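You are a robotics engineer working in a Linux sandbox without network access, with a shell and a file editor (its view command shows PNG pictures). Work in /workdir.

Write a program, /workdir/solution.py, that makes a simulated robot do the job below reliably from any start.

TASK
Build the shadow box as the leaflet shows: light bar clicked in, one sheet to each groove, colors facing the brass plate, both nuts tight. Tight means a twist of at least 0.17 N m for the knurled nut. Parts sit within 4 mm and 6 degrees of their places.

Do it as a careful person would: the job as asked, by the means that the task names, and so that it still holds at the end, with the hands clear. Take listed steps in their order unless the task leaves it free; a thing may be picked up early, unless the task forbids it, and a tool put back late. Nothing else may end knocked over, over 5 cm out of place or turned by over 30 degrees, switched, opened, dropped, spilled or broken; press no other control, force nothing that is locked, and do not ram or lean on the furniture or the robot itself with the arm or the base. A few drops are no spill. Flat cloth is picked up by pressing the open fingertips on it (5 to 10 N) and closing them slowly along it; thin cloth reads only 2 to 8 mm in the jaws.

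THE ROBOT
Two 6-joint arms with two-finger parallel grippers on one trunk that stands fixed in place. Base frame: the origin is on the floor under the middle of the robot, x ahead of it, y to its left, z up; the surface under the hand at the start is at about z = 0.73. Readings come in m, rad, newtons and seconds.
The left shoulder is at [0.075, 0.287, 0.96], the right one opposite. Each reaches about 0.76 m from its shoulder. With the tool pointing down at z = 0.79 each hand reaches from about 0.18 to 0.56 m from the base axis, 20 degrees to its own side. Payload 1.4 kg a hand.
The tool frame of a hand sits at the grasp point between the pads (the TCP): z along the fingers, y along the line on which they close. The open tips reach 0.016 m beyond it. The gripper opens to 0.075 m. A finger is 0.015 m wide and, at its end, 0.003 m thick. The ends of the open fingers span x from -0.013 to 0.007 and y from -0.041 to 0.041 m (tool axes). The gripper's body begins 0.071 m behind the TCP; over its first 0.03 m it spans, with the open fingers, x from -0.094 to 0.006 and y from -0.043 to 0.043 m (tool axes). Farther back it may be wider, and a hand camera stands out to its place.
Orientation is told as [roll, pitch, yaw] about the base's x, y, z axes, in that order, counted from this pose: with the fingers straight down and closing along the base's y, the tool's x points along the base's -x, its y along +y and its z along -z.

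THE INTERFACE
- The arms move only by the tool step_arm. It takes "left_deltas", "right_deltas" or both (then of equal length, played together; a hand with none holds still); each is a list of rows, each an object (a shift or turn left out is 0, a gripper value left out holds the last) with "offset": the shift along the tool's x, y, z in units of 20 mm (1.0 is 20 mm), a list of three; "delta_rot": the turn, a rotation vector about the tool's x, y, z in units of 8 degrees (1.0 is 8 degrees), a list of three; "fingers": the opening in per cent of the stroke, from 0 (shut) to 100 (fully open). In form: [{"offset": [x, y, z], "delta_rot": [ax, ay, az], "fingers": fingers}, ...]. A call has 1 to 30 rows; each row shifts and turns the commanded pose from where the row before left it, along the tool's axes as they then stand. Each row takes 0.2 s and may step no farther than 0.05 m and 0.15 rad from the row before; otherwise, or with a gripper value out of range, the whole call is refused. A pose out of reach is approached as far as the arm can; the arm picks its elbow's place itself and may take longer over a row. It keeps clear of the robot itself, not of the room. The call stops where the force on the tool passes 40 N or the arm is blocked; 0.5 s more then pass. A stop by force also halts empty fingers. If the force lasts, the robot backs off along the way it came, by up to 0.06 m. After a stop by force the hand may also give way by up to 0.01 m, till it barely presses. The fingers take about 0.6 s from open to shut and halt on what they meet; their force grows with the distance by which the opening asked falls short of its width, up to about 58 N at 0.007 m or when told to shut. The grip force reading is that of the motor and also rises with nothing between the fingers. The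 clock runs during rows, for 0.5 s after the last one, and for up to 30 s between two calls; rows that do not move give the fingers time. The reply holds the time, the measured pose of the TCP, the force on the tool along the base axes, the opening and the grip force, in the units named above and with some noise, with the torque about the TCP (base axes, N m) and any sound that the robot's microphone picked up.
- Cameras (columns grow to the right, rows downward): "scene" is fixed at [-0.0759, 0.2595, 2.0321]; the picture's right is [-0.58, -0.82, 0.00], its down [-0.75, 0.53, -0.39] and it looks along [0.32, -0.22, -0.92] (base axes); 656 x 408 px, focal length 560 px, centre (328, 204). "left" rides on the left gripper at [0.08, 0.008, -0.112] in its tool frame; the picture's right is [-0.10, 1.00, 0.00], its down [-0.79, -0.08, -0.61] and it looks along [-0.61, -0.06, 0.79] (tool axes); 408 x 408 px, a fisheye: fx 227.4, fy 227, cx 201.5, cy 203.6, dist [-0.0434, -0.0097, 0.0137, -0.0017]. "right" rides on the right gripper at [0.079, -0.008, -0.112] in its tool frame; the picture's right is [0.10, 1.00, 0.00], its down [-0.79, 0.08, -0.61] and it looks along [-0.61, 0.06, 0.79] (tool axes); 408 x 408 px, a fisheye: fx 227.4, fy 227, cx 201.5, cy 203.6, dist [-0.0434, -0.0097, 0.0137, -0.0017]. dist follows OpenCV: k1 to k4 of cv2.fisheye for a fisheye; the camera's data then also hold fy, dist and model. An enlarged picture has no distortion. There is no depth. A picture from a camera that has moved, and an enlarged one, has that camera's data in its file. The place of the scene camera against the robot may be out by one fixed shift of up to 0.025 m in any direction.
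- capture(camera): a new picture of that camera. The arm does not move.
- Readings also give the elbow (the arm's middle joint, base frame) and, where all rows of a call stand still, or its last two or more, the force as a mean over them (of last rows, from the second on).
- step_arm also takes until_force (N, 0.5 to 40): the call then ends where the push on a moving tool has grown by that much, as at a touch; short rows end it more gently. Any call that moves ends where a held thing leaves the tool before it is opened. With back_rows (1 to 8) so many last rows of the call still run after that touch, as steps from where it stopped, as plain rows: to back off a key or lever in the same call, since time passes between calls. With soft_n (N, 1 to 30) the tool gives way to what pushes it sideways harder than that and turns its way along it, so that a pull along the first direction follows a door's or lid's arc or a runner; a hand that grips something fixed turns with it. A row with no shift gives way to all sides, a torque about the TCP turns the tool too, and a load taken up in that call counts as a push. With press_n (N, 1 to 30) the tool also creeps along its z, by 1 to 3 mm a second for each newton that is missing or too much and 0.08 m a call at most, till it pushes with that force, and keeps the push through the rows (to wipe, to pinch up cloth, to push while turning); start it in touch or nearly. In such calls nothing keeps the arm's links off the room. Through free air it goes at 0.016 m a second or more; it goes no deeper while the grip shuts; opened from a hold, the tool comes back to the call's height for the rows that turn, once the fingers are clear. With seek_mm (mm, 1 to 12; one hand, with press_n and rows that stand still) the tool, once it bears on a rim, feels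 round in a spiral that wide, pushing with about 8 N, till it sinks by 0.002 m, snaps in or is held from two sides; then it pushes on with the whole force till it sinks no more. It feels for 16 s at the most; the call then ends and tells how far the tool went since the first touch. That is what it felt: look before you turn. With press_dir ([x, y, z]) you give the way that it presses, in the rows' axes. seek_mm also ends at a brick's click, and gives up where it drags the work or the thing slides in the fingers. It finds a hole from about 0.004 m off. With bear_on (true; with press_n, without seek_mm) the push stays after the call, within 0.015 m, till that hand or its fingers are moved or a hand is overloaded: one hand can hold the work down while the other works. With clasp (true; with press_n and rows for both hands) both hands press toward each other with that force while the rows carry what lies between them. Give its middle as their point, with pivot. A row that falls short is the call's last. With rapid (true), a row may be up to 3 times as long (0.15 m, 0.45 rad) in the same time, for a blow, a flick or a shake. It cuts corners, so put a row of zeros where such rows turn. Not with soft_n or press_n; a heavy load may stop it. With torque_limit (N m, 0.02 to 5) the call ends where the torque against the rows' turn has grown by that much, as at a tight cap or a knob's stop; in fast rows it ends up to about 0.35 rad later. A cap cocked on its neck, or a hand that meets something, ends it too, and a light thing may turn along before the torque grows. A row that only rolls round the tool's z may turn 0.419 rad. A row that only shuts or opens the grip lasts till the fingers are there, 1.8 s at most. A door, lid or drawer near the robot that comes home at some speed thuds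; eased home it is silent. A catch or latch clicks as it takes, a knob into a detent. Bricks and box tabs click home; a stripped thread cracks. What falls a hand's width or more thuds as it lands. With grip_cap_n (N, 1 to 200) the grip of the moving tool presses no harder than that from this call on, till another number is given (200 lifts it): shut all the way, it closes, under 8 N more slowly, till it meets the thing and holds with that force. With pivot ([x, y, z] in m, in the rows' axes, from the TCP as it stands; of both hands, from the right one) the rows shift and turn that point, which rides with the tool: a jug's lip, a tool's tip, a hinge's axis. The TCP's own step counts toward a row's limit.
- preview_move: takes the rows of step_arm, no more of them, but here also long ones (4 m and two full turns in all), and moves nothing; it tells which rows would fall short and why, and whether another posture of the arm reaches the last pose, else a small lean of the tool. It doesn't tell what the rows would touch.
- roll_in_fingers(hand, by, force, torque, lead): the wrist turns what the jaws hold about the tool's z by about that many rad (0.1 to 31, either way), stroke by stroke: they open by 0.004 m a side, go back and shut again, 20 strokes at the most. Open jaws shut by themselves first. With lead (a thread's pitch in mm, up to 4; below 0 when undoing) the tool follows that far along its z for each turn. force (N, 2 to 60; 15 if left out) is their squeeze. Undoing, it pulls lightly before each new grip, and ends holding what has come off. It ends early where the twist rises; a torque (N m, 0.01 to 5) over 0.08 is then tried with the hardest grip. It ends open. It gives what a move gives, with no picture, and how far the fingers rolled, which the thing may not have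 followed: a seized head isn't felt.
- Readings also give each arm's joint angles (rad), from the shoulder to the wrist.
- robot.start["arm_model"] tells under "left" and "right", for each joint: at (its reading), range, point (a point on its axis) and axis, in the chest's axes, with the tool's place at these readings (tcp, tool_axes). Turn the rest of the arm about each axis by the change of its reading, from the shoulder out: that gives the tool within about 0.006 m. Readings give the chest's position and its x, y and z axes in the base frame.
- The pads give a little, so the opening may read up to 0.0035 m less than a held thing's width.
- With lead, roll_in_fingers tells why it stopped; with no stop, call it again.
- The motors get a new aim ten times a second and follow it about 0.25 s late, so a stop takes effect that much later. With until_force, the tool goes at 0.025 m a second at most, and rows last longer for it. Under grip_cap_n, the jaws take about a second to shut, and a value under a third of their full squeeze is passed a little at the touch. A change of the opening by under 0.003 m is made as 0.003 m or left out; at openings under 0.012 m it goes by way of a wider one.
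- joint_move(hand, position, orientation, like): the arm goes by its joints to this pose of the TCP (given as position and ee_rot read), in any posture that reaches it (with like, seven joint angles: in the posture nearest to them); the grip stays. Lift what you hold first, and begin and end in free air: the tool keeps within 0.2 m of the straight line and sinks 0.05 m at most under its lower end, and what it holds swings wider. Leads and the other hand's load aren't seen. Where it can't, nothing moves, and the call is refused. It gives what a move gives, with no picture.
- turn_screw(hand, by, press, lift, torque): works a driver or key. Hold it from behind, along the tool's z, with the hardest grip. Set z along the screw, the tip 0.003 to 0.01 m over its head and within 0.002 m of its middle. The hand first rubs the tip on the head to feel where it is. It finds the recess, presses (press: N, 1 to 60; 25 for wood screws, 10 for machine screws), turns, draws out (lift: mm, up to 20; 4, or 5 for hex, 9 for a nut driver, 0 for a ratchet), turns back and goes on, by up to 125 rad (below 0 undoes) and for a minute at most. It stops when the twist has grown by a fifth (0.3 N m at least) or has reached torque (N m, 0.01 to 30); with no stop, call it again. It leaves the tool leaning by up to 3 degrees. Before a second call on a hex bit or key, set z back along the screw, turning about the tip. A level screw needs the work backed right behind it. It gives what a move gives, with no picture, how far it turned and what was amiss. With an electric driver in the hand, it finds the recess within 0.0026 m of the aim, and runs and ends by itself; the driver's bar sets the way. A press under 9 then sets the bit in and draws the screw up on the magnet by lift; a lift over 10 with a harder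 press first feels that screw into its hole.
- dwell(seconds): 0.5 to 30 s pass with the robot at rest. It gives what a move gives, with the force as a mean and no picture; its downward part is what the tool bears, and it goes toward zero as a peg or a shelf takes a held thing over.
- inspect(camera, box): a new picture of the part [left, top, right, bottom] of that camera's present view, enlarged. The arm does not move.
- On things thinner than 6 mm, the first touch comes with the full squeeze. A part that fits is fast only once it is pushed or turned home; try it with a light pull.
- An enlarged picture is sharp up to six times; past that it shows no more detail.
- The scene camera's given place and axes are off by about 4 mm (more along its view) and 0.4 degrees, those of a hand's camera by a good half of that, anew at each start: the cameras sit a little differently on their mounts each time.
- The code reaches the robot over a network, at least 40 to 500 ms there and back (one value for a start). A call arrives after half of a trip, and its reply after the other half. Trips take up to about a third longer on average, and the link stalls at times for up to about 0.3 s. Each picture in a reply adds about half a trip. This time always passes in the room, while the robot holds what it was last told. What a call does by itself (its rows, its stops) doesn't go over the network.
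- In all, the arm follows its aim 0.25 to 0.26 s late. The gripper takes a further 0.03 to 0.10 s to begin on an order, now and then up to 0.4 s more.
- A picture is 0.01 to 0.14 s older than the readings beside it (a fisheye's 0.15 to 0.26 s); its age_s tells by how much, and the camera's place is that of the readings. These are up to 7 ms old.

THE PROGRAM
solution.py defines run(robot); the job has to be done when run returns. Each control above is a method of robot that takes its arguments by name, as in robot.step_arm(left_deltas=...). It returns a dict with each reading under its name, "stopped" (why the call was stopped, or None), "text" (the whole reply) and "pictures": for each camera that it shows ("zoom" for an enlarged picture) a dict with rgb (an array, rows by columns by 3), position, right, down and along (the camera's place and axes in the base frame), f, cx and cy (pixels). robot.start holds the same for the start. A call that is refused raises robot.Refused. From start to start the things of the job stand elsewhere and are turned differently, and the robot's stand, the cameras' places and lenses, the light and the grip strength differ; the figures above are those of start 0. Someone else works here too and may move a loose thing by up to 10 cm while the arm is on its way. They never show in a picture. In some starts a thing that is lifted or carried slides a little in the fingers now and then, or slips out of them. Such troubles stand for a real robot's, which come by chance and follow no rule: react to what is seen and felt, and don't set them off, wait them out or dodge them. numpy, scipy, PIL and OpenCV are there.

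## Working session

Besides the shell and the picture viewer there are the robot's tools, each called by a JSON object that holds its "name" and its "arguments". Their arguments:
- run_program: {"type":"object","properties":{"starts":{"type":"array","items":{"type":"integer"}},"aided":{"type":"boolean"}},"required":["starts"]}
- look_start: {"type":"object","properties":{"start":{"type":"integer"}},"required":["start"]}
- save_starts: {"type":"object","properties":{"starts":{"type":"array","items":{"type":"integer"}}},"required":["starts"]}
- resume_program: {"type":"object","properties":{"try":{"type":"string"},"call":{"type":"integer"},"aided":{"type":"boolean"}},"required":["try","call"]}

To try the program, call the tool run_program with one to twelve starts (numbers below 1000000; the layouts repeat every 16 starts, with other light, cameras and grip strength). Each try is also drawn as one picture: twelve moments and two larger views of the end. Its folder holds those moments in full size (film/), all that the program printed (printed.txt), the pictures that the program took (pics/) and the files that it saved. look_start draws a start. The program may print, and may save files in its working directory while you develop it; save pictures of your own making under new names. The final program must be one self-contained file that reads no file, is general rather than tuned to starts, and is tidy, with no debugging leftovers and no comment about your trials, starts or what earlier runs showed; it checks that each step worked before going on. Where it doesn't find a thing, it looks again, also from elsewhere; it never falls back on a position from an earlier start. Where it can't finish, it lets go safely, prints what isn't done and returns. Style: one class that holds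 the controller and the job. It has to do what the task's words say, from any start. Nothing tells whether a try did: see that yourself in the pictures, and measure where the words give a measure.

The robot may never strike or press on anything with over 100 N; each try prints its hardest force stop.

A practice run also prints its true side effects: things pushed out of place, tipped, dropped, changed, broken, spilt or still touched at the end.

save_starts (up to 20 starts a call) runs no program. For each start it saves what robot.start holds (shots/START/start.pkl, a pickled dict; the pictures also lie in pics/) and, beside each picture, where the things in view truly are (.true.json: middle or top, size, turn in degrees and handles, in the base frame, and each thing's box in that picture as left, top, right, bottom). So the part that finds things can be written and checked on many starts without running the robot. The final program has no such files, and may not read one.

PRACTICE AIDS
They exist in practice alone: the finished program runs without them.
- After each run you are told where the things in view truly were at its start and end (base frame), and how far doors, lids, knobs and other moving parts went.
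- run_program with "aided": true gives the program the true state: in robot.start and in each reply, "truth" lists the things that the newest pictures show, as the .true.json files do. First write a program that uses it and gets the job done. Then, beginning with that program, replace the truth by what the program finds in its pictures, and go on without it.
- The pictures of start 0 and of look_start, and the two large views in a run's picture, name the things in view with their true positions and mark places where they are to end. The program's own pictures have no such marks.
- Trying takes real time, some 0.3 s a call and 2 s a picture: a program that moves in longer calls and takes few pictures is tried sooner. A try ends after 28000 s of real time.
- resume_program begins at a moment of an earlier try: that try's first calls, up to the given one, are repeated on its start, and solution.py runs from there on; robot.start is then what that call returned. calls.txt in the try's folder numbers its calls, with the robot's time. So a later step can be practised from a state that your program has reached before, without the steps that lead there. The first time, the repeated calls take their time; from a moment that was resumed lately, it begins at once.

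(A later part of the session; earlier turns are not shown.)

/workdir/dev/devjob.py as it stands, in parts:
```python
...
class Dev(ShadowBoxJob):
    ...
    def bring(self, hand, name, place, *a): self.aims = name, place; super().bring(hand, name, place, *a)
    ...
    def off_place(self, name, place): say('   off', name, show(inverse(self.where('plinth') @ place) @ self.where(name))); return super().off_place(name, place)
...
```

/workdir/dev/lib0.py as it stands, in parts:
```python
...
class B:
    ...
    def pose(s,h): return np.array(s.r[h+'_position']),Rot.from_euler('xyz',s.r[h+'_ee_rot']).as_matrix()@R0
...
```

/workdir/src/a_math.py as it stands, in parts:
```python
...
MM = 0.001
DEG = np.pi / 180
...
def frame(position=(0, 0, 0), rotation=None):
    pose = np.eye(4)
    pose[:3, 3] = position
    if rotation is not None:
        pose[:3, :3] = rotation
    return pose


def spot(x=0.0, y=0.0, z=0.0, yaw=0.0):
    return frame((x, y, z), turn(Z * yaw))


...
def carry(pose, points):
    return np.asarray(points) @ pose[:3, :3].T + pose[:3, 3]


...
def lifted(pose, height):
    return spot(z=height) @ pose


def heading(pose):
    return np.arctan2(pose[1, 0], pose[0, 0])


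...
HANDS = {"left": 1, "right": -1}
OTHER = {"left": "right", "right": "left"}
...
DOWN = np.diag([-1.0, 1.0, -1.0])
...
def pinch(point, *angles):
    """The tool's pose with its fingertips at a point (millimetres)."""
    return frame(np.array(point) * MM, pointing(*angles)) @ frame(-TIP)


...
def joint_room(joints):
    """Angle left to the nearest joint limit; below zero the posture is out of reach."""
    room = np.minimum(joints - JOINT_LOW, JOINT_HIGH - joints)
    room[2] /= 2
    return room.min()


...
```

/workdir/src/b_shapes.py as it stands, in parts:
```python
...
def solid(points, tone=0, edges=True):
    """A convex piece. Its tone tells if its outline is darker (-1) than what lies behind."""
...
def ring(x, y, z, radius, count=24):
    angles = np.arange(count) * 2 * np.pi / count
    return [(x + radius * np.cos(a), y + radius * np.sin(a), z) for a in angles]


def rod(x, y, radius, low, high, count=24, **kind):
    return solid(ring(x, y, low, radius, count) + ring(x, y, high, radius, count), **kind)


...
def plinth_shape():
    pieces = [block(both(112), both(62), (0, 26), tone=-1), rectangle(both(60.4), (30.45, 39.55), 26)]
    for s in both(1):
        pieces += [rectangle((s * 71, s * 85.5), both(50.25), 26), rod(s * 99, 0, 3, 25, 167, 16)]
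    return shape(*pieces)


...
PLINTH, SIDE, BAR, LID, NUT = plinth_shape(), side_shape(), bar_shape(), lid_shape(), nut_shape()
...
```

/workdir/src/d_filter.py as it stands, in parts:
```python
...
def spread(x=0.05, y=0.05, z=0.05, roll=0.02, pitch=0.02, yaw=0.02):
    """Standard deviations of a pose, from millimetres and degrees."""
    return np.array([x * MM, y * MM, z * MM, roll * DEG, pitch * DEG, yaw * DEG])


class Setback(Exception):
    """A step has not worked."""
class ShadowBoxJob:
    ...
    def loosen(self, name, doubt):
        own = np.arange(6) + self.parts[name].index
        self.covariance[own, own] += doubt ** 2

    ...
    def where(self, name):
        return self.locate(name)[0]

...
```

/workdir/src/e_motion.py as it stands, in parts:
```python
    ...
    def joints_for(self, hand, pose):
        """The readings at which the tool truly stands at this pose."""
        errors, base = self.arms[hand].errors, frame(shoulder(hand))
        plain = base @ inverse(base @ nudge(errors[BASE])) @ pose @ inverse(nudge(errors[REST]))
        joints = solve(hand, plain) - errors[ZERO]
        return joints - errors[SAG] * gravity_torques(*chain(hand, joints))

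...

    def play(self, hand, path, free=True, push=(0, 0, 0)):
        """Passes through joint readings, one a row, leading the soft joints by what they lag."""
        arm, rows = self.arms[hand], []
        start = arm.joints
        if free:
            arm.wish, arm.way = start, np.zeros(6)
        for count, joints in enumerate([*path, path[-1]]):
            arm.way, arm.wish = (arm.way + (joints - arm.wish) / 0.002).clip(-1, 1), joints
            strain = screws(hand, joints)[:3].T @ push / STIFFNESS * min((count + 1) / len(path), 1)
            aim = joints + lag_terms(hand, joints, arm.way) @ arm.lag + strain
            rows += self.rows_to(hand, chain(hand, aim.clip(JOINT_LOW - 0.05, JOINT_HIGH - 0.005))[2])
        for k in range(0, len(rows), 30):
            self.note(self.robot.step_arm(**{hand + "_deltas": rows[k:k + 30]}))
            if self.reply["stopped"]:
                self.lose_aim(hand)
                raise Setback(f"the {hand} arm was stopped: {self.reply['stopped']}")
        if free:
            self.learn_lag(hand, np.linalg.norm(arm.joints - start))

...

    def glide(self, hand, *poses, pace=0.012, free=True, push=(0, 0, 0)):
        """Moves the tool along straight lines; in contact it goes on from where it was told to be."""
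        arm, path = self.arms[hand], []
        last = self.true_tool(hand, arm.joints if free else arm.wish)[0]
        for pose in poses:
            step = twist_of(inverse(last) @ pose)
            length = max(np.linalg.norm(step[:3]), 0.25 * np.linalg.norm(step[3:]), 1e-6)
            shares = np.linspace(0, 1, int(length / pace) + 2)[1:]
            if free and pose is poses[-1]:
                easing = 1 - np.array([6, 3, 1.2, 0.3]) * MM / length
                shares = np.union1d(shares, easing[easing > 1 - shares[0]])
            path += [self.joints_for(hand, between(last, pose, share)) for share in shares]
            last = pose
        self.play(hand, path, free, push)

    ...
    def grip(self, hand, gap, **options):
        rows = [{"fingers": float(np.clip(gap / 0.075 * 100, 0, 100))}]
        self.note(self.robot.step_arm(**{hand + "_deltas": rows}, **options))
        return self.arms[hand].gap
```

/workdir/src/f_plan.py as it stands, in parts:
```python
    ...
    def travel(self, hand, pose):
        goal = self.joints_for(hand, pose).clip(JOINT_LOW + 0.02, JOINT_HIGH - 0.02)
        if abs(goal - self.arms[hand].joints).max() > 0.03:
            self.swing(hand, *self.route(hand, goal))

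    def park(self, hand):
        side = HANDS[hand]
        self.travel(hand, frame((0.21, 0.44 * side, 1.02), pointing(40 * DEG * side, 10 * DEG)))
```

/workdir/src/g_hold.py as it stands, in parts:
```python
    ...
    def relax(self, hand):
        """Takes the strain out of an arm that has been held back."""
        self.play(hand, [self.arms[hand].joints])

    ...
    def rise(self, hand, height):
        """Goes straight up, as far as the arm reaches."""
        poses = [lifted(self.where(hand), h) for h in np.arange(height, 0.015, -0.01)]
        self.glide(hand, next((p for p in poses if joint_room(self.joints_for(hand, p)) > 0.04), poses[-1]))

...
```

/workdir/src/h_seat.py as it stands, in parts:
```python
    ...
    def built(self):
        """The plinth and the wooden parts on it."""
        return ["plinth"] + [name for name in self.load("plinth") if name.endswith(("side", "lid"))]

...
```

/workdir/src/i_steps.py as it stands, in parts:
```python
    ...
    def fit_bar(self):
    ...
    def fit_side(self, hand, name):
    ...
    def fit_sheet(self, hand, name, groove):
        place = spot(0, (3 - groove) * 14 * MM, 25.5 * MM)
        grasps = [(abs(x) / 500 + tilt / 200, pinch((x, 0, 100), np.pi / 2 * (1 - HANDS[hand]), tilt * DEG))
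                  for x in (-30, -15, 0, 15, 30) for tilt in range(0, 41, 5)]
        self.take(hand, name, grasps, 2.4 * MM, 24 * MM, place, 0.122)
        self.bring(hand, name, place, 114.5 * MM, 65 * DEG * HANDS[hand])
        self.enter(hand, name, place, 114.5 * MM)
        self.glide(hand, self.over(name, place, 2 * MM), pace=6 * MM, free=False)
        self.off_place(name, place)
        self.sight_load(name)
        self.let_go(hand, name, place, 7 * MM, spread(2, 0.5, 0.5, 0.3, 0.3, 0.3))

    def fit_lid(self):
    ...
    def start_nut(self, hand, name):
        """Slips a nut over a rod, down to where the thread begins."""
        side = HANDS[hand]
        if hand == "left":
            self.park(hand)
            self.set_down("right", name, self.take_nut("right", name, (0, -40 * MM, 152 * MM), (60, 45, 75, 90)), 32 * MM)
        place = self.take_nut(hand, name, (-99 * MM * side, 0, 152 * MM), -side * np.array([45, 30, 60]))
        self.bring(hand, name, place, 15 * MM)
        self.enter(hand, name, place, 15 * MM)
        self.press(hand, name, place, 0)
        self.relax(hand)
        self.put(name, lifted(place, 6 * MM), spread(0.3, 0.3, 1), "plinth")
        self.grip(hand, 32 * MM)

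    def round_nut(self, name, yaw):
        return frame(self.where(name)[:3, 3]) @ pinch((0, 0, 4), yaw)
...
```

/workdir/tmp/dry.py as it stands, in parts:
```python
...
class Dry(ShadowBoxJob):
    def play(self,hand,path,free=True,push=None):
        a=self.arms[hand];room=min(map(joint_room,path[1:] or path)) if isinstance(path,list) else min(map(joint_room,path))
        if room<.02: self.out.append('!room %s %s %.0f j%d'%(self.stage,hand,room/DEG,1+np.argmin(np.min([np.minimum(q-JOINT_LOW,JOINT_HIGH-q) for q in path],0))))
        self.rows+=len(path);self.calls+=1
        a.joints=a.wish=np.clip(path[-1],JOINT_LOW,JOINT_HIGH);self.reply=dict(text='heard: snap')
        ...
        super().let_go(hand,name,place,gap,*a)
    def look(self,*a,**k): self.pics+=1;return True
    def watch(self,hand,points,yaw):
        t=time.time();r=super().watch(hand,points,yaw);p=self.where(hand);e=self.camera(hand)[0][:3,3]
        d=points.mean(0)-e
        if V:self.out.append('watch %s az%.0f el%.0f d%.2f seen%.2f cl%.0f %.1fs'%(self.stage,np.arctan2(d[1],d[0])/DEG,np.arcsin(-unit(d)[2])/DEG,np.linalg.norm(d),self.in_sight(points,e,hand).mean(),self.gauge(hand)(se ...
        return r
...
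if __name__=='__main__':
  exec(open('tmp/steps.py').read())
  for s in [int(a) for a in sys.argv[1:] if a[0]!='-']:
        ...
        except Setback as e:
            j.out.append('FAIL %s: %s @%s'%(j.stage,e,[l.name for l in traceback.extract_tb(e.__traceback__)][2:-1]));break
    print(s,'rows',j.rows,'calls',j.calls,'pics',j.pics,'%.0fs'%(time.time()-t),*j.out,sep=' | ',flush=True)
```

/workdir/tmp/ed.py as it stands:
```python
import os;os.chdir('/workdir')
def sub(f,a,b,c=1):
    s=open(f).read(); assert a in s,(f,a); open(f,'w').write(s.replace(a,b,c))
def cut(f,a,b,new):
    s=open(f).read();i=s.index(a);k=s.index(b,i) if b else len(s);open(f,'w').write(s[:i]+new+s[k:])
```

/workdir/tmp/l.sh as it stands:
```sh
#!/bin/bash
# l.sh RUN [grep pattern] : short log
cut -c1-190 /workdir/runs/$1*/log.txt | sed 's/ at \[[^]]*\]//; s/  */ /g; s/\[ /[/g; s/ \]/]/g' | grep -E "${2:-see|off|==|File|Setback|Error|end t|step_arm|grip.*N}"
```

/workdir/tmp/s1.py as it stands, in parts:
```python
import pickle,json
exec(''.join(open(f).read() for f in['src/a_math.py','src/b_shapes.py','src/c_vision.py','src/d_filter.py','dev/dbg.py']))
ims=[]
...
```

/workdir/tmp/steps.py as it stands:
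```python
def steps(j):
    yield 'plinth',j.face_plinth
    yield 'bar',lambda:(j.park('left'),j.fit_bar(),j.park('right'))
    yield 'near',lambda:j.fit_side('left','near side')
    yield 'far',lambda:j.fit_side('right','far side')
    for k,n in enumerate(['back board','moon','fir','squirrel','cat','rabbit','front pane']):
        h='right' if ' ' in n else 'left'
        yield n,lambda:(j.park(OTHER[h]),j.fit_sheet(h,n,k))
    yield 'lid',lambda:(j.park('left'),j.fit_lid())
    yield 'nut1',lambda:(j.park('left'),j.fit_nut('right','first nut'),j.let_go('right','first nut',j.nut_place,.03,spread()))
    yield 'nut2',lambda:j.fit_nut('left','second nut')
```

```bash
cd /workdir; tmp/l.sh 025 "GAP|^T|==|Setback|Error|step_arm|FAIL" | sed -E "s/[(),']//g; s/ yaw / /; s/ torque \[[^ ]* [^ ]* ([^ ]*)\] F \[[^]]*\] lag6/ \1/" | awk '/^T/{printf "%s; ",substr($0,3);next}{print "\n"$0}' | cut -c1-1500
```

```text
GAP 0.20902146743493819 [ lid [0.286 -0.003 0.89] -91.0 1  nut [0.285 -0.102 0.89] 123.0 0  nut [0.288 0.096 0.892] -120.0 0]
35 35.5 0.04 -1; 25 25.7 0.03 -4; 15 15.7 0.04 -5; 5 5.8 0.01 -4; -5 -4.2 0.04 -4; -15 -14.7 0.07 4; -25 -24.1 0.06 -6; -35 -34.2 0.04 -5; -45 -44.3 0.02 -4; -55 -54.3 0.05 -3; -65 -64.6 0.04 2; -75 -74.4 0.06 0; -85 -84.4 0.07 2; -95 -94.6 0.04 3; -105 -104.5 0.07 1; -115 -114.5 0.02 -0; -125 -124.2 0.01 -3; 
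GAP 0.26236864690774503 [ lid [0.286 -0.003 0.89] -91.0 0  nut [0.285 -0.101 0.89] 123.0 0  nut [0.288 0.096 0.891] 70.0 0]
35 35.4 0.05 -0; 25 25.5 0.05 2; 15 15.9 0.03 -4; 5 5.9 0.05 -4; -5 -4.1 0.08 -6; -15 -14.1 0.06 -5; -25 -24.2 0.05 -5; -35 -34.5 0.08 -0; -45 -44.0 0.03 -8; -55 -54.3 0.08 -2; -65 -64.2 0.09 -2; -75 -74.2 0.07 -3; -85 -84.1 0.03 -5; -95 -94.2 0.04 -1; -105 -104.1 0.09 -4; -115 -114.1 0.03 -4; -125 -124.3 0.03 -1; 
GAP 0.2603944691737074 [ lid [0.287 -0.003 0.889] -92.0 0  nut [0.285 -0.101 0.89] 122.0 0  nut [0.29 0.097 0.891] -102.0 0]
35 35.2 0.07 0; 25 25.6 0.07 -7; 15 15.5 0.02 -2; 5 6.0 0.06 -12; -5 -4.2 0.04 -8; -15 -14.1 0.02 -10; -25 -24.4 0.02 -4; -35 -34.0 0.02 -10; -45 -44.4 0.03 -5; -55 -54.3 0.07 -6; -65 -64.3 0.06 -5; -75 -74.3 0.05 -5; -85 -84.1 0.0 -8; -95 -94.0 0.04 -9; -105 -104.3 0.0 -5; -115 -114.1 0.03 -7; -125 -124.1 0.0 -10; 
GAP 0.25200359641662157 [ lid [0.287 -0.002 0.889] -92.0 0  nut [0.285 -0.101 0.89] 122.0 0  nut [0.29 0.097 0.891] 92.0 0]
35 35.9 0.04 -15; 25 25.3 0.07 -4; 15 15.5 0.09 -8; 5 5.4 0.05 -5; -5 -4.2 0.07 -11; -15 -14.4 0.05 -9; -25 -24.3 0.06 -11; -35 -34.3 0.06 -13; -45 -44.2 0.1 -12; -55 -54.3 0.04 -12; -65 -64.1 0.08 -14; -75 -74.0 0.07 -13; -85 -84.4 0.06 -8; -95 -94.2 0.06 -10; -105 -104.0 0.04 -14; -115 -114.2 0.05 -10; -125 -123.7 0.07 -19; 
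GAP 0.017497319902148173 [ lid [0.288 -0.002 0.889] -92.0 0  nut [0.285 -0.1 0.89] 122.0 0  nut [0.292 0.098 0.89] -77.0 0]
35 35.8 0.06 -14; 25 25.9 0.06 -15; 15 16.0 0.1 -14; 5 5.9 0.08 -14; -5 -3.8 0.1 -19; -15 -13.5 0.11 -22; -25 -23.5 0.11 -23; -35 -33.4 0.14 -25; -45 -43.5 0.16 -24; -55 -53.1 0.14 -30; -65 -63.0 0.16 -30; -75 -72.9 0.2 -31; -85 -82.6 0.25 -36; -95 -92.5 0.23 -36; -105 -103.7 0.06 -20; -115 -112.8 0.27 -34; 
GAP -0.057281766112044635 [ lid [0.289 -0.001 0.889] -92.0 0  nut [0.285 -0.1 0.89] 122.0 0  nut [0.293 0.098 0.89] 143.0 0]

== one: checkpoint 687 t=1408

GAP -0.039506395024303115 [ lid [0.289 -0.001 0.889] -92.0 0  nut [0.285 -0.1 0.89] 122.0 0  nut [0.293 0.098 0.89] 143.0 0]
131 133.1 0.28 60; 127 129.6 0.44 66; 123 125.8 0.37 67; 119 121.3 0.35 57; 115 116.9 0.26 46; 111 112.8 0.18 49; 107 108.4 0.13 41; 103 105.0 0.26 49; 99 102.0 0.41 64; 95 98.8 0.45 77; 91 94.0 0.42 64; 87 89.5 0.32 57; 83 85.4 0.24 54; 79 80.4 0.16 43; 75 76.3 0.17 39; 71 73.2 0.26 51; 67 70.3 0.41 68; 63 66.9 0.51 75; 59 62.3 0.41 67; 55 57.6 0.38 58; 51 53.4 0.28 56; 47 48.3 0.17 41; 43 44.3 0.15 40; 39 41.1 0.28 51; 35 38.4 0.36 70; 31 34.7 0.47 74; 27 30.0 0.4 63; 23 25.7 0.32 59; 19 21.4 0.26 53; 15 16.3 0.16 38; 11 12.2 0.15 39; 7 9.3 0.28 54; 3 6.2 0.41 65; -1 2.7 0.45 75; -5 -1.6 0.42 73; -9 -6.4 0.31 61; -13 -10.6 0.27 60; -17 -15.3 0.17 48; -21 -19.7 0.17 39; -25 -23.2 0.27 49; -29 -26.0 0.38 67; -33 -29.2 0.42 80; -37 -33.8 0.38 74; -41 -38.0 0.34 75; 
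GAP 0.12512737780083147 [ lid [0.286 0.0 0.889] -94.0 0  nut [0.28 -0.099 0.89] 111.0 0  nut [0.293 0.099 0.89] 141.0 0]
131 131.5 0.1 30; 127 128.4 0.19 45; 123 125.1 0.26 54; 119 122.0 0.4 69; 115 118.6 0.45 79; 111 113.8 0.42 63; 107 109.6 0.32 60; 103 104.8 0.24 49; 99 100.5 0.13 41; 95 96.2 0.18 34; 91 93.4 0.28 55; 87 90.1 0.44 64; 83 86.4 0.46 69; 79 81.8 0.41 63; 75 77.2 0.32 56; 71 72.6 0.23 43; 67 67.9 0.15 34; 63 64.2 0.14 35; 59 61.6 0.33 58; 55 58.3 0.43 70; 51 54.4 0.47 72; 47 49.8 0.42 63; 43 44.9 0.3 49; 39 40.4 0.2 41; 35 36.0 0.17 36; 31 32.4 0.18 42; 27 29.7 0.35 63; 23 26.4 0.46 71; 19 22.3 0.4 73; 15 17.6 0.36 62; 11 12.9 0.31 52; 7 8.2 0.19 41; 3 4.1 0.13 36; -1 0.5 0.24 41; -5 -2.2 0.33 63; -9 -5.5 0.49 75; -13 -9.8 0.4 71; -17 -14.5 0.34 62; -21 -19.0 0.25 53; -25 -23.5 0.16 47; -29 -27.9 0.14 37; -33 -31.1 0.25 53; -37 -34.2 0.36 66; -41 -37.6 0.48 77; 
GAP 0.18046330450475698 [ lid [0.286 0.0 0.889] -95.0 0  nut [0.279 -0.099 0.89] 103.0 0  nut [0.294 0.099 0.89] 141.0 0]
131 132.4 0.22 43; 127 128.2 0.2 41; 123 124.4 0.15 41; 119 120.6 0.2 42; 115 117.0 0.25 48; 111 114.3 0.44 70; 107 110.5 0.48 72; 103 105.7 0.37 61; 99 101.2 0.33 51; 95 97.0 0.22 47; 91 92.1 0.18 35; 87 88.6 0.16 42; 83 85.5 0.32 53; 79 82.1 0.45 66; 75 78.7 0.44 74; 71 74.0 0.4 62; 67 69.4 0.34 54; 63 65.0 0.2 48; 59 59.9 0.14 30; 55 56.7 0.21 41; 51 53.8 0.32 59; 47 50.6 0.5 72; 43 46.3 0.47 68; 39 41.9 0.37 62; 35 37.2 0.32 52; 31 32.8 0.2 46; 27 27.9 0.11 34; 23 24.6 0.24 43; 19 21.9 0.38 65; 15 18.4 0.45 72; 11 14.1 0.47 67; 7 10.0 0.38 63; 3 4.9 0.32 47; -1 0.3 0.16 38; -5 -4.0 0.12 36; -9 -7.4 0.25 47; -13 -10.2 0.41 67; -17 -13.5 0.45 76; -21 -18.1 0.42 70; -25 -22.4 0.33 64; -29 -28.3 0.15 35; -33 -31.8 0.26 45; -37 -35.1 0.35 55; 
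 #838 step_arm: stopped in row 2 right hand: the held thing left the tool; the commanded pose is now the measured one

run body slow glide play play <run_path>.Setback: the right arm was stopped: stopped in row 2 right hand: the held thing left the tool; the commanded pose is now the measured one 

== fail: checkpoint 838 t=1597
```

```bash
cd /workdir; python3 - <<'E'
exec(open('/workdir/tmp/ed.py').read())
sub('src/e_motion.py',"def play(self, hand, path, free=True, push=(0, 0, 0)):","def play(self, hand, path, free=True, push=(0, 0, 0), **limits):")
sub('src/e_motion.py','rows[k:k + 30]}))','rows[k:k + 30]}, **limits))')
sub('src/e_motion.py',"def glide(self, hand, *poses, pace=0.012, free=True, push=(0, 0, 0)):","def glide(self, hand, *poses, pace=0.012, free=True, **options):")
sub('src/e_motion.py',"self.play(hand, path, free, push)","self.play(hand, path, free, **options)")
sub('src/i_steps.py',"spot(0, (3 - groove) * 14 * MM, 25.5 * MM)","spot(0, (3 - groove) * 14 * MM, 26 * MM)")
sub('src/i_steps.py',"self.bring(hand, name, place, 114.5 * MM, 65 * DEG * HANDS[hand])","self.bring(hand, name, place, 114 * MM)")
sub('src/i_steps.py',"114.5 * MM","114 * MM")
sub('src/i_steps.py',"        self.off_place(name, place)\n","")
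sub('src/b_shapes.py',"rod(s * 99, 0, 3, 25, 167, 16)]","\n                   solid([p for z, r in ((25, 3), (164.5, 3), (167, 1.5)) for p in ring(s * 99, 0, z, r, 16)])]")
cut('src/i_steps.py','        self.grip(hand, 32 * MM)\n\n    def round_nut',None,'''        self.grip(hand, 38 * MM)

    def round_nut(self, name, yaw):
        return frame(self.where(name)[:3, 3]) @ pinch((0, 0, 4), yaw)

    def sweep(self, hand, name):
        """The hand's turns, clockwise, for the longest stroke that it can make on a nut."""
        yaws = np.arange(105, -106, -7.5) * DEG - HANDS[hand] * 45 * DEG
        fine = [joint_room(self.joints_for(hand, self.round_nut(name, yaw))) > 0.06 for yaw in yaws]
        return max(np.split(yaws, np.flatnonzero(np.diff(fine)) + 1)[not fine[0]::2], key=len)

    def wind_back(self, hand, name, yaw):
        """Turns the open hand round a nut for a new stroke; returns the nut's height over the lid."""
        now = heading(self.where(hand) @ frame(rotation=DOWN))
        now += 2 * np.pi * round((yaw - now - np.pi / 2) / (2 * np.pi))
        turns = np.linspace(now, yaw, int(abs(yaw - now) / 0.135) + 2)[1:]
        self.glide(hand, *[self.round_nut(name, a) for a in turns], pace=0.05)
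        self.sight_nut(hand, name)
        self.glide(hand, self.round_nut(name, yaw))
        return self.parts[name].pose[2, 3] - self.parts["lid"].pose[2, 3] - 12 * MM

    def sight_nut(self, hand, name):
        self.loosen("plinth", spread(1.5, 1.5, yaw=1))
        self.loosen(name, spread(z=0.4))
        if not self.look(hand, name, *self.built(), about=carry(self.where(name), 5 * NUT.corners)):
            raise Setback(f"the {name} is not seen on its rod")

    def stroke(self, hand, name, yaws):
        """Turns a nut on; returns the angle after which it was tight, if it was."""
        if abs(self.grip(hand, 0) - 21.5 * MM) > 2.5 * MM:
            raise Setback(f"the fingers have missed the {name}")
        start, tight = self.where(hand), False
        try:
            self.glide(hand, *[self.round_nut(name, yaw) for yaw in yaws], pace=0.05, free=False,
                       torque_limit=0.25)
        except Setback:
            tight = "torque" in self.reply["stopped"]
        angle = (heading(start) - heading(self.where(hand)) + 0.5) % (2 * np.pi) - 0.5
        self.relax(hand)
        self.grip(hand, 38 * MM)
        self.parts[name].pose = lifted(self.parts[name].pose, -angle / (2 * np.pi) * MM)
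        return angle if tight else np.inf

    def screw(self, hand, name, slack=None):
        """Turns a nut till it is tight or, given a slack, till it stands about so high over the lid."""
        yaws = self.sweep(hand, name)
        if np.linalg.norm((self.where(hand) - self.round_nut(name, 0))[:3, 3]) > 8 * MM:
            self.grip(hand, 38 * MM)
            self.travel(hand, lifted(self.round_nut(name, yaws[0]), 0.025))
            self.sight_nut(hand, name)
        for _ in range(int(70 / (yaws[0] - yaws[-1]))):
            height = self.wind_back(hand, name, yaws[0])
            if slack and height < slack or self.stroke(hand, name, yaws) < 0.5 and height < 1.5 * MM:
                self.rise(hand, 0.03)
                return
        raise Setback(f"the {name} does not come tight")
''')
open('tmp/steps.py','w').write('''def steps(j):
    yield 'plinth',j.face_plinth
    yield 'bar',lambda:(j.park('left'),j.fit_bar(),j.park('right'))
    yield 'near',lambda:j.fit_side('left','near side')
    yield 'far',lambda:(j.fit_side('right','far side'),j.park('left'))
    for k,n in enumerate(['back board','moon','fir','squirrel','cat','rabbit','front pane']):
        h='right' if ' ' in n else 'left'
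        yield n,lambda:(j.park(OTHER[h]),j.fit_sheet(h,n,k))
    yield 'lid',lambda:(j.park('left'),j.fit_lid(),j.park('left'))
    yield 'nut1',lambda:(j.start_nut('right','first nut'),j.screw('right','first nut',1.8*MM))
    yield 'nut2',lambda:(j.start_nut('left','second nut'),j.screw('left','second nut'),j.park('left'))
    yield 'tight1',lambda:(j.screw('right','first nut'),j.park('right'))
    yield 'tight2',lambda:(j.screw('left','second nut'),j.park('left'))
''')
sub('tmp/dry.py',"def play(self,hand,path,free=True,push=None):","def play(self,hand,path,free=True,**k):")
sub('tmp/dry.py',"    def look(self,","""    def stroke(self,hand,name,yaws):
        self.target=name;super().stroke(hand,name,yaws);self.parts[name].pose=lifted(self.parts[name].pose,-.005)
        if self.stage[:5]=='tight':self.out.append('sweep %.0f'%((yaws[0]-yaws[-1])/DEG))
        return 0
    def look(self,""")
sub('tmp/dry.py',"        if V:self.out.append('watch","        if V or not r:self.out.append('watch")
sub('tmp/dry.py',"j.out.append('FAIL %s: %s @%s'%(j.stage,e,[l.name for l in traceback.extract_tb(e.__traceback__)][2:-1]));break","j.out.append('FAIL %s: %s @%s'%(j.stage,e,[l.name for l in traceback.extract_tb(e.__traceback__)][2:-1]));break")
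sub('tmp/dry.py',"print(s,'rows',j.rows,'calls',j.calls,'pics',j.pics,'%.0fs'%(time.time()-t),*j.out,","print('%d: rows %d %.0fs'%(s,j.rows,time.time()-t),*dict.fromkeys(j.out),")
E
(python3 tmp/dry.py 0 1 2 3 4 5 6 7 > tmp/d1.txt 2>&1 &  python3 tmp/dry.py 8 9 10 11 12 13 14 15 > tmp/d2.txt 2>&1; wait); cat tmp/d1.txt tmp/d2.txt | cut -c1-420
```

```text
0: rows 2236 34s | watch far az-73 el34 d0.63 seen0.50 cl28 1.6s | !tight squirrel -8.0 | !tight release second nut -2.3 | sweep 210
1: rows 2248 28s | watch far az-70 el36 d0.60 seen0.75 cl28 1.8s | !tight release second nut -2.3 | sweep 210
2: rows 2240 31s | !tight light bar 0.5 | watch far az-74 el33 d0.64 seen0.42 cl28 1.4s | !tight release second nut -2.3 | sweep 210
3: rows 2283 40s | watch far az-72 el33 d0.65 seen0.42 cl28 1.4s | !tight release second nut -2.3 | sweep 210
4: rows 595 42s | !tight light bar 0.4 | watch far az-65 el34 d0.62 seen0.75 cl28 1.5s | FAIL back board: the right arm finds no free way @['fit_sheet', 'take', 'pick_up', 'close_in', 'close_in', 'travel']
5: rows 2236 45s | !tight light bar 0.4 | watch far az-75 el31 d0.68 seen0.50 cl28 1.4s | !tight release second nut -2.3 | sweep 202 | sweep 210
6: rows 2210 35s | watch far az-70 el35 d0.61 seen0.75 cl28 1.8s | !tight release second nut -2.3 | sweep 210
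7: rows 2359 32s | watch far az-74 el31 d0.68 seen0.50 cl28 1.3s | !tight release second nut -2.3 | sweep 202 | sweep 210
8: rows 2352 39s | watch far az-74 el34 d0.64 seen0.42 cl28 1.6s | !tight release second nut -2.3 | sweep 210
9: rows 2313 39s | watch far az-72 el36 d0.60 seen0.75 cl28 1.9s | !tight squirrel -8.0 | !tight release second nut -2.3 | sweep 210
10: rows 481 30s | FAIL far: the left arm finds no free way @['fit_side', 'set_down', 'bring', 'travel']
11: rows 644 42s | watch far az-62 el37 d0.58 seen0.58 cl28 1.8s | FAIL back board: the right arm finds no free way @['fit_sheet', 'take', 'pick_up', 'close_in', 'close_in', 'travel']
12: rows 455 24s | !room far left 1 j3 | !room far left -7 j3 | !room far left -6 j3 | !room far left 0 j3 | !room far left -5 j3 | FAIL far: the left arm finds no free way @['fit_side', 'set_down', 'park', 'travel']
13: rows 2205 31s | watch far az-73 el31 d0.69 seen0.50 cl28 1.4s | !tight release second nut -2.3 | sweep 202 | sweep 210
14: rows 2209 29s | watch far az-72 el36 d0.60 seen0.75 cl28 1.8s | !tight release second nut -2.3 | sweep 210
15: rows 2190 38s | watch far az-72 el36 d0.60 seen0.75 cl28 1.8s | !tight release second nut -2.3 | sweep 210
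```

```bash
cd /workdir; ls; wc -l src/*.py dev/*.py tmp/steps.py tmp/dry.py; cat src/a_math.py src/b_shapes.py
```

```text
__pycache__
dev
pics
runs
shots
solution.py
src
start0
tmp
   193 src/a_math.py
   142 src/b_shapes.py
    92 src/c_vision.py
   288 src/d_filter.py
    91 src/e_motion.py
   100 src/f_plan.py
    94 src/g_hold.py
    84 src/h_seat.py
   157 src/i_steps.py
   145 dev/b_shapes_dims.py
    28 dev/dbg.py
    80 dev/devjob.py
    29 dev/e1.py
    25 dev/e10.py
    11 dev/e11.py
    20 dev/e12.py
    15 dev/e13.py
     6 dev/e14.py
    18 dev/e15.py
    22 dev/e2.py
    58 dev/e3.py
    36 dev/e4.py
    22 dev/e5.py
    25 dev/e6.py
    54 dev/e7.py
    22 dev/e8.py
     3 dev/e9.py
   111 dev/fit0.py
    13 dev/kin.py
    90 dev/lib0.py
    73 dev/off.py
    13 tmp/steps.py
    50 tmp/dry.py
  2210 total
"""Builds the shadow box with two arms and their hand cameras.

The arms' readings are several degrees off, so the program keeps a model of the scene: the
shape of every part, where it stands and how each arm errs. A Kalman filter fits that model
to the edges in each picture, and every move is aimed through it.
"""
from contextlib import suppress
from functools import lru_cache
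from itertools import product
from types import SimpleNamespace

import cv2
import numpy as np
from scipy.sparse.csgraph import dijkstra
from scipy.spatial import ConvexHull
from scipy.spatial.transform import Rotation

MM = 0.001
DEG = np.pi / 180
X, Y, Z = np.eye(3)


# ---------------------------------------------------------------- rigid motions

def turn(vector):
    return cv2.Rodrigues(np.asarray(vector, float))[0]


def frame(position=(0, 0, 0), rotation=None):
    pose = np.eye(4)
    pose[:3, 3] = position
    if rotation is not None:
        pose[:3, :3] = rotation
    return pose


def spot(x=0.0, y=0.0, z=0.0, yaw=0.0):
    return frame((x, y, z), turn(Z * yaw))


def spin(vector):
    return frame(rotation=turn(vector))


def inverse(pose):
    return frame(-pose[:3, :3].T @ pose[:3, 3], pose[:3, :3].T)


def carry(pose, points):
    return np.asarray(points) @ pose[:3, :3].T + pose[:3, 3]


def nudge(twist):
    return frame(twist[:3], turn(twist[3:]))


def twist_of(pose):
    return np.r_[pose[:3, 3], Rotation.from_matrix(pose[:3, :3]).as_rotvec()]


def adjoint(pose):
    """Maps a small motion in a frame's own axes to the same motion about the base origin."""
    rotation, matrix = pose[:3, :3], np.zeros((6, 6))
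    matrix[:3, :3] = matrix[3:, 3:] = rotation
    matrix[:3, 3:] = np.cross(pose[:3, 3], rotation.T).T
    return matrix


def between(first, second, share):
    step = twist_of(inverse(first) @ second)
    return first @ nudge(step * share)


def lifted(pose, height):
    return spot(z=height) @ pose


def heading(pose):
    return np.arctan2(pose[1, 0], pose[0, 0])


def wrap(angle):
    return (angle + np.pi) % (2 * np.pi) - np.pi


def unit(vectors):
    return vectors / (np.linalg.norm(vectors, axis=-1, keepdims=True) + 1e-12)


def outside(points, low, high):
    """Distance from a box, below zero within it."""
    gaps = np.maximum(low - points, points - high)
    return np.sqrt((gaps.clip(0) ** 2).sum(-1)) + gaps.max(-1).clip(None, 0)


# ---------------------------------------------------------------- the arms

HANDS = {"left": 1, "right": -1}
OTHER = {"left": "right", "right": "left"}
TIP = np.array([0.0, 0.0, 0.016])
DOWN = np.diag([-1.0, 1.0, -1.0])
SHOULDER = np.array([0.06, 0.3, 0.96])
SHOULDER_OUT, UPPER_ARM, WRIST = 0.02, 0.264, 0.074
FOREARM, ELBOW_BEND = np.hypot(0.245, 0.06), np.arctan2(0.06, 0.245)
TCP_FROM_WRIST = np.array([0.044, 0.0, 0.1663])
JOINT_LOW = np.array([-2.583, -1.536, ELBOW_BEND + 0.15, -1.536, 0.035, -2.059])
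JOINT_HIGH = np.array([3.019, 2.059, 3.054, 1.536, 3.107, 2.059])
LINK_MASS = np.array([1.2, 1.0, 0.4, 0.4, 0.7])
STIFFNESS = np.array([80, 80, 80, 10, 10, 10])
FRICTION = np.array([0.004, 0.0005, 0.002, 0.0065, 0.007, 0.006])
FRICTION_PER_TORQUE = np.array([0, 0.0017, 0.0017, 0, 0, 0])


def pointing(yaw=0.0, tilt=0.0, lean=0.0):
    """Tool axes: fingers down, tilted away from the camera's side, leant, then turned."""
    return turn(Z * yaw) @ turn(X * lean) @ turn(-Y * tilt) @ DOWN


def pinch(point, *angles):
    """The tool's pose with its fingertips at a point (millimetres)."""
    return frame(np.array(point) * MM, pointing(*angles)) @ frame(-TIP)


def shoulder(hand):
    return SHOULDER * [1, HANDS[hand], 1]


def chain(hand, joints):
    """A point on each joint's axis, the axes, and the tool's pose."""
    side = HANDS[hand]
    base = turn(-Z * side * joints[0])
    out, across = base[:, 0], base[:, 1]
    fore = joints[1] + joints[2] - ELBOW_BEND
    wrist = base @ turn(Y * (joints[1:4].sum() - np.pi))
    tool = wrist @ turn(X * side * (joints[4] - np.pi / 2)) @ turn(Z * side * joints[5]) @ DOWN
    links = [shoulder(hand), SHOULDER_OUT * out,
             UPPER_ARM * (np.sin(joints[1]) * out + np.cos(joints[1]) * Z),
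             FOREARM * (np.sin(fore) * out + np.cos(fore) * Z), -WRIST * wrist[:, 2], np.zeros(3)]
    points = np.cumsum(links, axis=0)
    axes = np.array([-side * Z, across, across, across, side * wrist[:, 0], -side * tool[:, 2]])
    return points, axes, frame(points[5] + tool @ TCP_FROM_WRIST, tool)


def solve(hand, pose):
    """Joint angles for a tool pose; past full stretch the elbow's angle tells by how much."""
    side = HANDS[hand]
    centre = carry(pose, -TCP_FROM_WRIST) - shoulder(hand)
    azimuth = np.arctan2(centre[1], centre[0])
    m = turn(-Z * azimuth) @ pose[:3, :3] @ DOWN
    pitch, swing = np.arctan2(m[0, 2], m[2, 2]), -np.arcsin(np.clip(m[1, 2], -1, 1))
    out = np.hypot(centre[0], centre[1]) - SHOULDER_OUT + WRIST * np.sin(pitch)
    up = centre[2] + WRIST * np.cos(pitch)
    cosine = (out ** 2 + up ** 2 - UPPER_ARM ** 2 - FOREARM ** 2) / (2 * UPPER_ARM * FOREARM)
    elbow = np.arccos(max(cosine, -1)) if cosine <= 1 else 1 - cosine
    lift = np.arctan2(out, up) - np.arctan2(FOREARM * np.sin(elbow),
                                            UPPER_ARM + FOREARM * np.cos(elbow))
    elbow += ELBOW_BEND
    return np.array([-side * azimuth, lift, elbow, pitch + np.pi - lift - elbow,
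                     side * swing + np.pi / 2, side * np.arctan2(m[1, 0], m[1, 1])])


def arm_points(hand, joints):
    points = chain(hand, joints)[0]
    return np.linspace(points[1:4], points[2:5], 6)[1:].reshape(-1, 3)


def joint_room(joints):
    """Angle left to the nearest joint limit; below zero the posture is out of reach."""
    room = np.minimum(joints - JOINT_LOW, JOINT_HIGH - joints)
    room[2] /= 2
    return room.min()


def gravity_torques(points, axes, tool):
    centres = np.array([(points[1] + points[2]) / 2, (points[2] + points[3]) / 2, points[4],
                        points[4], carry(tool, [-0.04, 0, -0.1])])
    masses = 9.8 * LINK_MASS * (np.arange(1, 6) >= np.arange(6)[:, None])
    moments = masses @ centres - masses.sum(1)[:, None] * points
    return axes[:, 1] * moments[:, 0] - axes[:, 0] * moments[:, 1]


def screws(hand, joints):
    """How each joint shifts and turns the tool."""
    points, axes, tool = chain(hand, joints)
    return np.c_[np.cross(axes, tool[:3, 3] - points), axes].T


def lag_terms(hand, joints, way):
    """How far joints lag their aim: by friction, the aim's offset, own weight and the load."""
    torques, motions = gravity_torques(*chain(hand, joints)), screws(hand, joints)
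    friction = np.diag(way * (FRICTION + FRICTION_PER_TORQUE * abs(torques)))
    offset = np.linalg.solve(motions.T @ motions + 1e-4 * np.eye(6), motions.T)
    return np.c_[friction, offset, np.diag(torques / STIFFNESS)[:, 1:3], motions[2] / STIFFNESS]


# ---------------------------------------------------------------- shapes (millimetres)

def solid(points, tone=0, edges=True):
    """A convex piece. Its tone tells if its outline is darker (-1) than what lies behind."""
    hull = ConvexHull(np.array(points, float) * MM, qhull_options="Qt")
    piece = SimpleNamespace(hulls=[hull], edges=[])
    for face, other in enumerate(hull.neighbors if edges else []):
        for k in np.flatnonzero(other > face):
            first, second = hull.equations[face, :3], hull.equations[other[k], :3]
            if first @ second < 0.9999:
                ends = hull.points[np.delete(hull.simplices[face], k)]
                piece.edges.append([*ends.ravel(), *first, *second, first @ second > 0.85, tone])
    return piece


def block(xs, ys, zs, **kind):
    return solid(list(product(xs, ys, zs)), **kind)


def ring(x, y, z, radius, count=24):
    angles = np.arange(count) * 2 * np.pi / count
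    return [(x + radius * np.cos(a), y + radius * np.sin(a), z) for a in angles]


def rod(x, y, radius, low, high, count=24, **kind):
    return solid(ring(x, y, low, radius, count) + ring(x, y, high, radius, count), **kind)


def lines(points, normal, closed=True):
    """Edges that lie in a face: the rim of a slot, the border of a print."""
    points = np.array(points, float) * MM
    pairs = list(zip(points, np.roll(points, -1, axis=0)))[:None if closed else -1]
    return SimpleNamespace(hulls=[], edges=[[*a, *b, *normal, *normal, False, 0] for a, b in pairs])


def rectangle(xs, ys, z):
    return lines([(xs[0], ys[0], z), (xs[1], ys[0], z), (xs[1], ys[1], z), (xs[0], ys[1], z)], Z)


def skin(hulls, spacing=9 * MM):
    """Points spread over the faces of convex pieces."""
    points = []
    for a, b, c in np.vstack([hull.points[hull.simplices] for hull in hulls]):
        count = int(1.5 * np.linalg.norm([b - a, c - b, a - c], axis=1).max() / spacing) + 1
        i, j = np.triu_indices(count + 1)
        points.append(a + np.outer(j, b - a) / count + np.outer(i, c - b) / count)
    points = np.vstack(points)
    spaced = points[np.unique(np.round(points / spacing), axis=0, return_index=True)[1]]
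    return np.vstack([spaced] + [hull.points[hull.vertices] for hull in hulls])


def shape(*pieces, brass=()):
    """Edges to be seen, planes that hide, boxes to keep clear of, and spots of brass colour."""
    hulls = [hull for piece in pieces for hull in piece.hulls]
    return SimpleNamespace(edges=np.array([e for piece in pieces for e in piece.edges], float),
                           planes=[np.unique(hull.equations.round(7), axis=0) for hull in hulls],
                           boxes=np.array([(hull.min_bound, hull.max_bound) for hull in hulls]),
                           corners=np.vstack([hull.points[hull.vertices] for hull in hulls]),
                           brass=np.reshape(brass, (-1, 3)) * MM, skin=skin(hulls))


def both(size):
    return -size, size


def plinth_shape():
    pieces = [block(both(112), both(62), (0, 26), tone=-1), rectangle(both(60.4), (30.45, 39.55), 26)]
    for s in both(1):
        pieces += [rectangle((s * 71, s * 85.5), both(50.25), 26), 
                   solid([p for z, r in ((25, 3), (164.5, 3), (167, 1.5)) for p in ring(s * 99, 0, z, r, 16)])]
    return shape(*pieces)


def side_shape():
    body = block(both(7), both(50), (0, 132), tone=-1)
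    body.edges = [e for e in body.edges if min(e[0], e[3]) < 0 or min(e[2], e[5]) < MM]
    teeth, grooves = [(7, -50, 132)], []
    for y in np.arange(-3, 4) * 14:
        teeth += [(7, y - 3.8, 132), (-1, y - 3.8, 132), (-1, y + 3.8, 132), (7, y + 3.8, 132)]
        wall = [(3.8, 132), (1.75, 123), (1.75, 17)]
        grooves.append(lines([(7, y - w, z) for w, z in wall] + [(7, y + w, z) for w, z in wall[::-1]],
                             X, closed=False))
    return shape(body, *grooves, lines(teeth + [(7, 50, 132)], Z, closed=False))


def bar_shape():
    places = (np.arange(8) - 3.5) * 14.3
    lamps = [rectangle((x - 2.63, x + 2.63), both(2.63), 18.2) for x in places]
    return shape(block(both(60), both(4.3), (0, 18)), *lamps, brass=[(x, 0, 18) for x in places])


def lid_shape():
    holes = [lines(ring(x, 0, 12, 3.5, 12), Z) for x in both(99)]
    return shape(block(both(112), both(62), (0, 12), tone=-1), rod(0, 0, 11, 24, 36), *holes)


def nut_shape():
    return shape(rod(0, 0, 11.2, 4, 14), rod(0, 0, 6.5, 0, 5, 12), lines(ring(0, 0, 14, 3.3, 12), Z),
                 brass=ring(0, 0, 14, 7.5, 8))


def tray_shape(sheet_racks, side_racks=()):
    pieces = []
    for s in both(1):
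        for inset in (0, 3.8):
            pieces += [lines([(s * (130 - inset), y, 12) for y in both(152)], Z, closed=False),
                       lines([(x, s * (160 - inset), 12) for x in both(122)], Z, closed=False)]
        pieces += [block((s * 130, s * 126), both(160), (0, 12), edges=False),
                   block(both(130), (s * 160, s * 156), (0, 12), edges=False)]
        pieces += [block((x - 55, x + 55), (y + s * 1.8, y + s * 8.2), (5, 24)) for x, y in sheet_racks]
        pieces += [block((x + s * 8, x + s * 14.3), (y - 35, y + 35), (5, 21)) for x, y in side_racks]
    return shape(*pieces, block(both(126), both(156), (0, 5), edges=False))


@lru_cache(maxsize=None)
def hand_shape(gap):
    """Fingers, rails, motor and camera in the tool frame, for an opening in millimetres."""
    pieces = [block((-95, 8), both(44), (-95, -62), edges=False),
              rod(-44, 0, 30, -200, -93, 8, edges=False),
              block((-14, 72), both(13), (-127, -116), edges=False)]
    sections = [(16, -4.5, 3), (-10, -30, 8), (-32, -52, 19), (-53, -97, 31), (-68, -97, 31)]
    for s, pair in product(both(1), zip(sections, sections[1:])):
        pieces.append(solid([(x, s * (gap / 2 + y), z) for z, back, thick in pair
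                             for x in (back, 7) for y in (0, thick)], edges=False))
    for s, ends in product(both(1), FINGER_OUTLINE):
        pieces.append(lines([(x, s * (gap / 2 + y), z) for x, y, z in ends], X, closed=False))
    form = shape(*pieces, block((72, 104), both(20), (-137, -105), edges=False))
    form.planes.pop()
    return form


FINGER_OUTLINE = [((7, 1, 15.1), (7, 2.6, 15.1)), ((7, 3.35, 12), (7, 6, -3)),
                  ((-4.1, 0, 16), (-19.9, 0, -3))]
PAPER_RACKS = [(-38, y) for y in (-124, -62, 0, 62, 124)]
SIDE_RACKS = [(95, -75), (95, 75)]
WOOD_RACKS = [(0, 78), (0, 128)]
PLINTH, SIDE, BAR, LID, NUT = plinth_shape(), side_shape(), bar_shape(), lid_shape(), nut_shape()
SHEET = shape(block(both(76.4), both(1.2), (0, 112)))
PAPER_TRAY, WOOD_TRAY = tray_shape(PAPER_RACKS, SIDE_RACKS), tray_shape(WOOD_RACKS)
TABLE, TRAY_FLOOR = 0.73, 5 * MM
```

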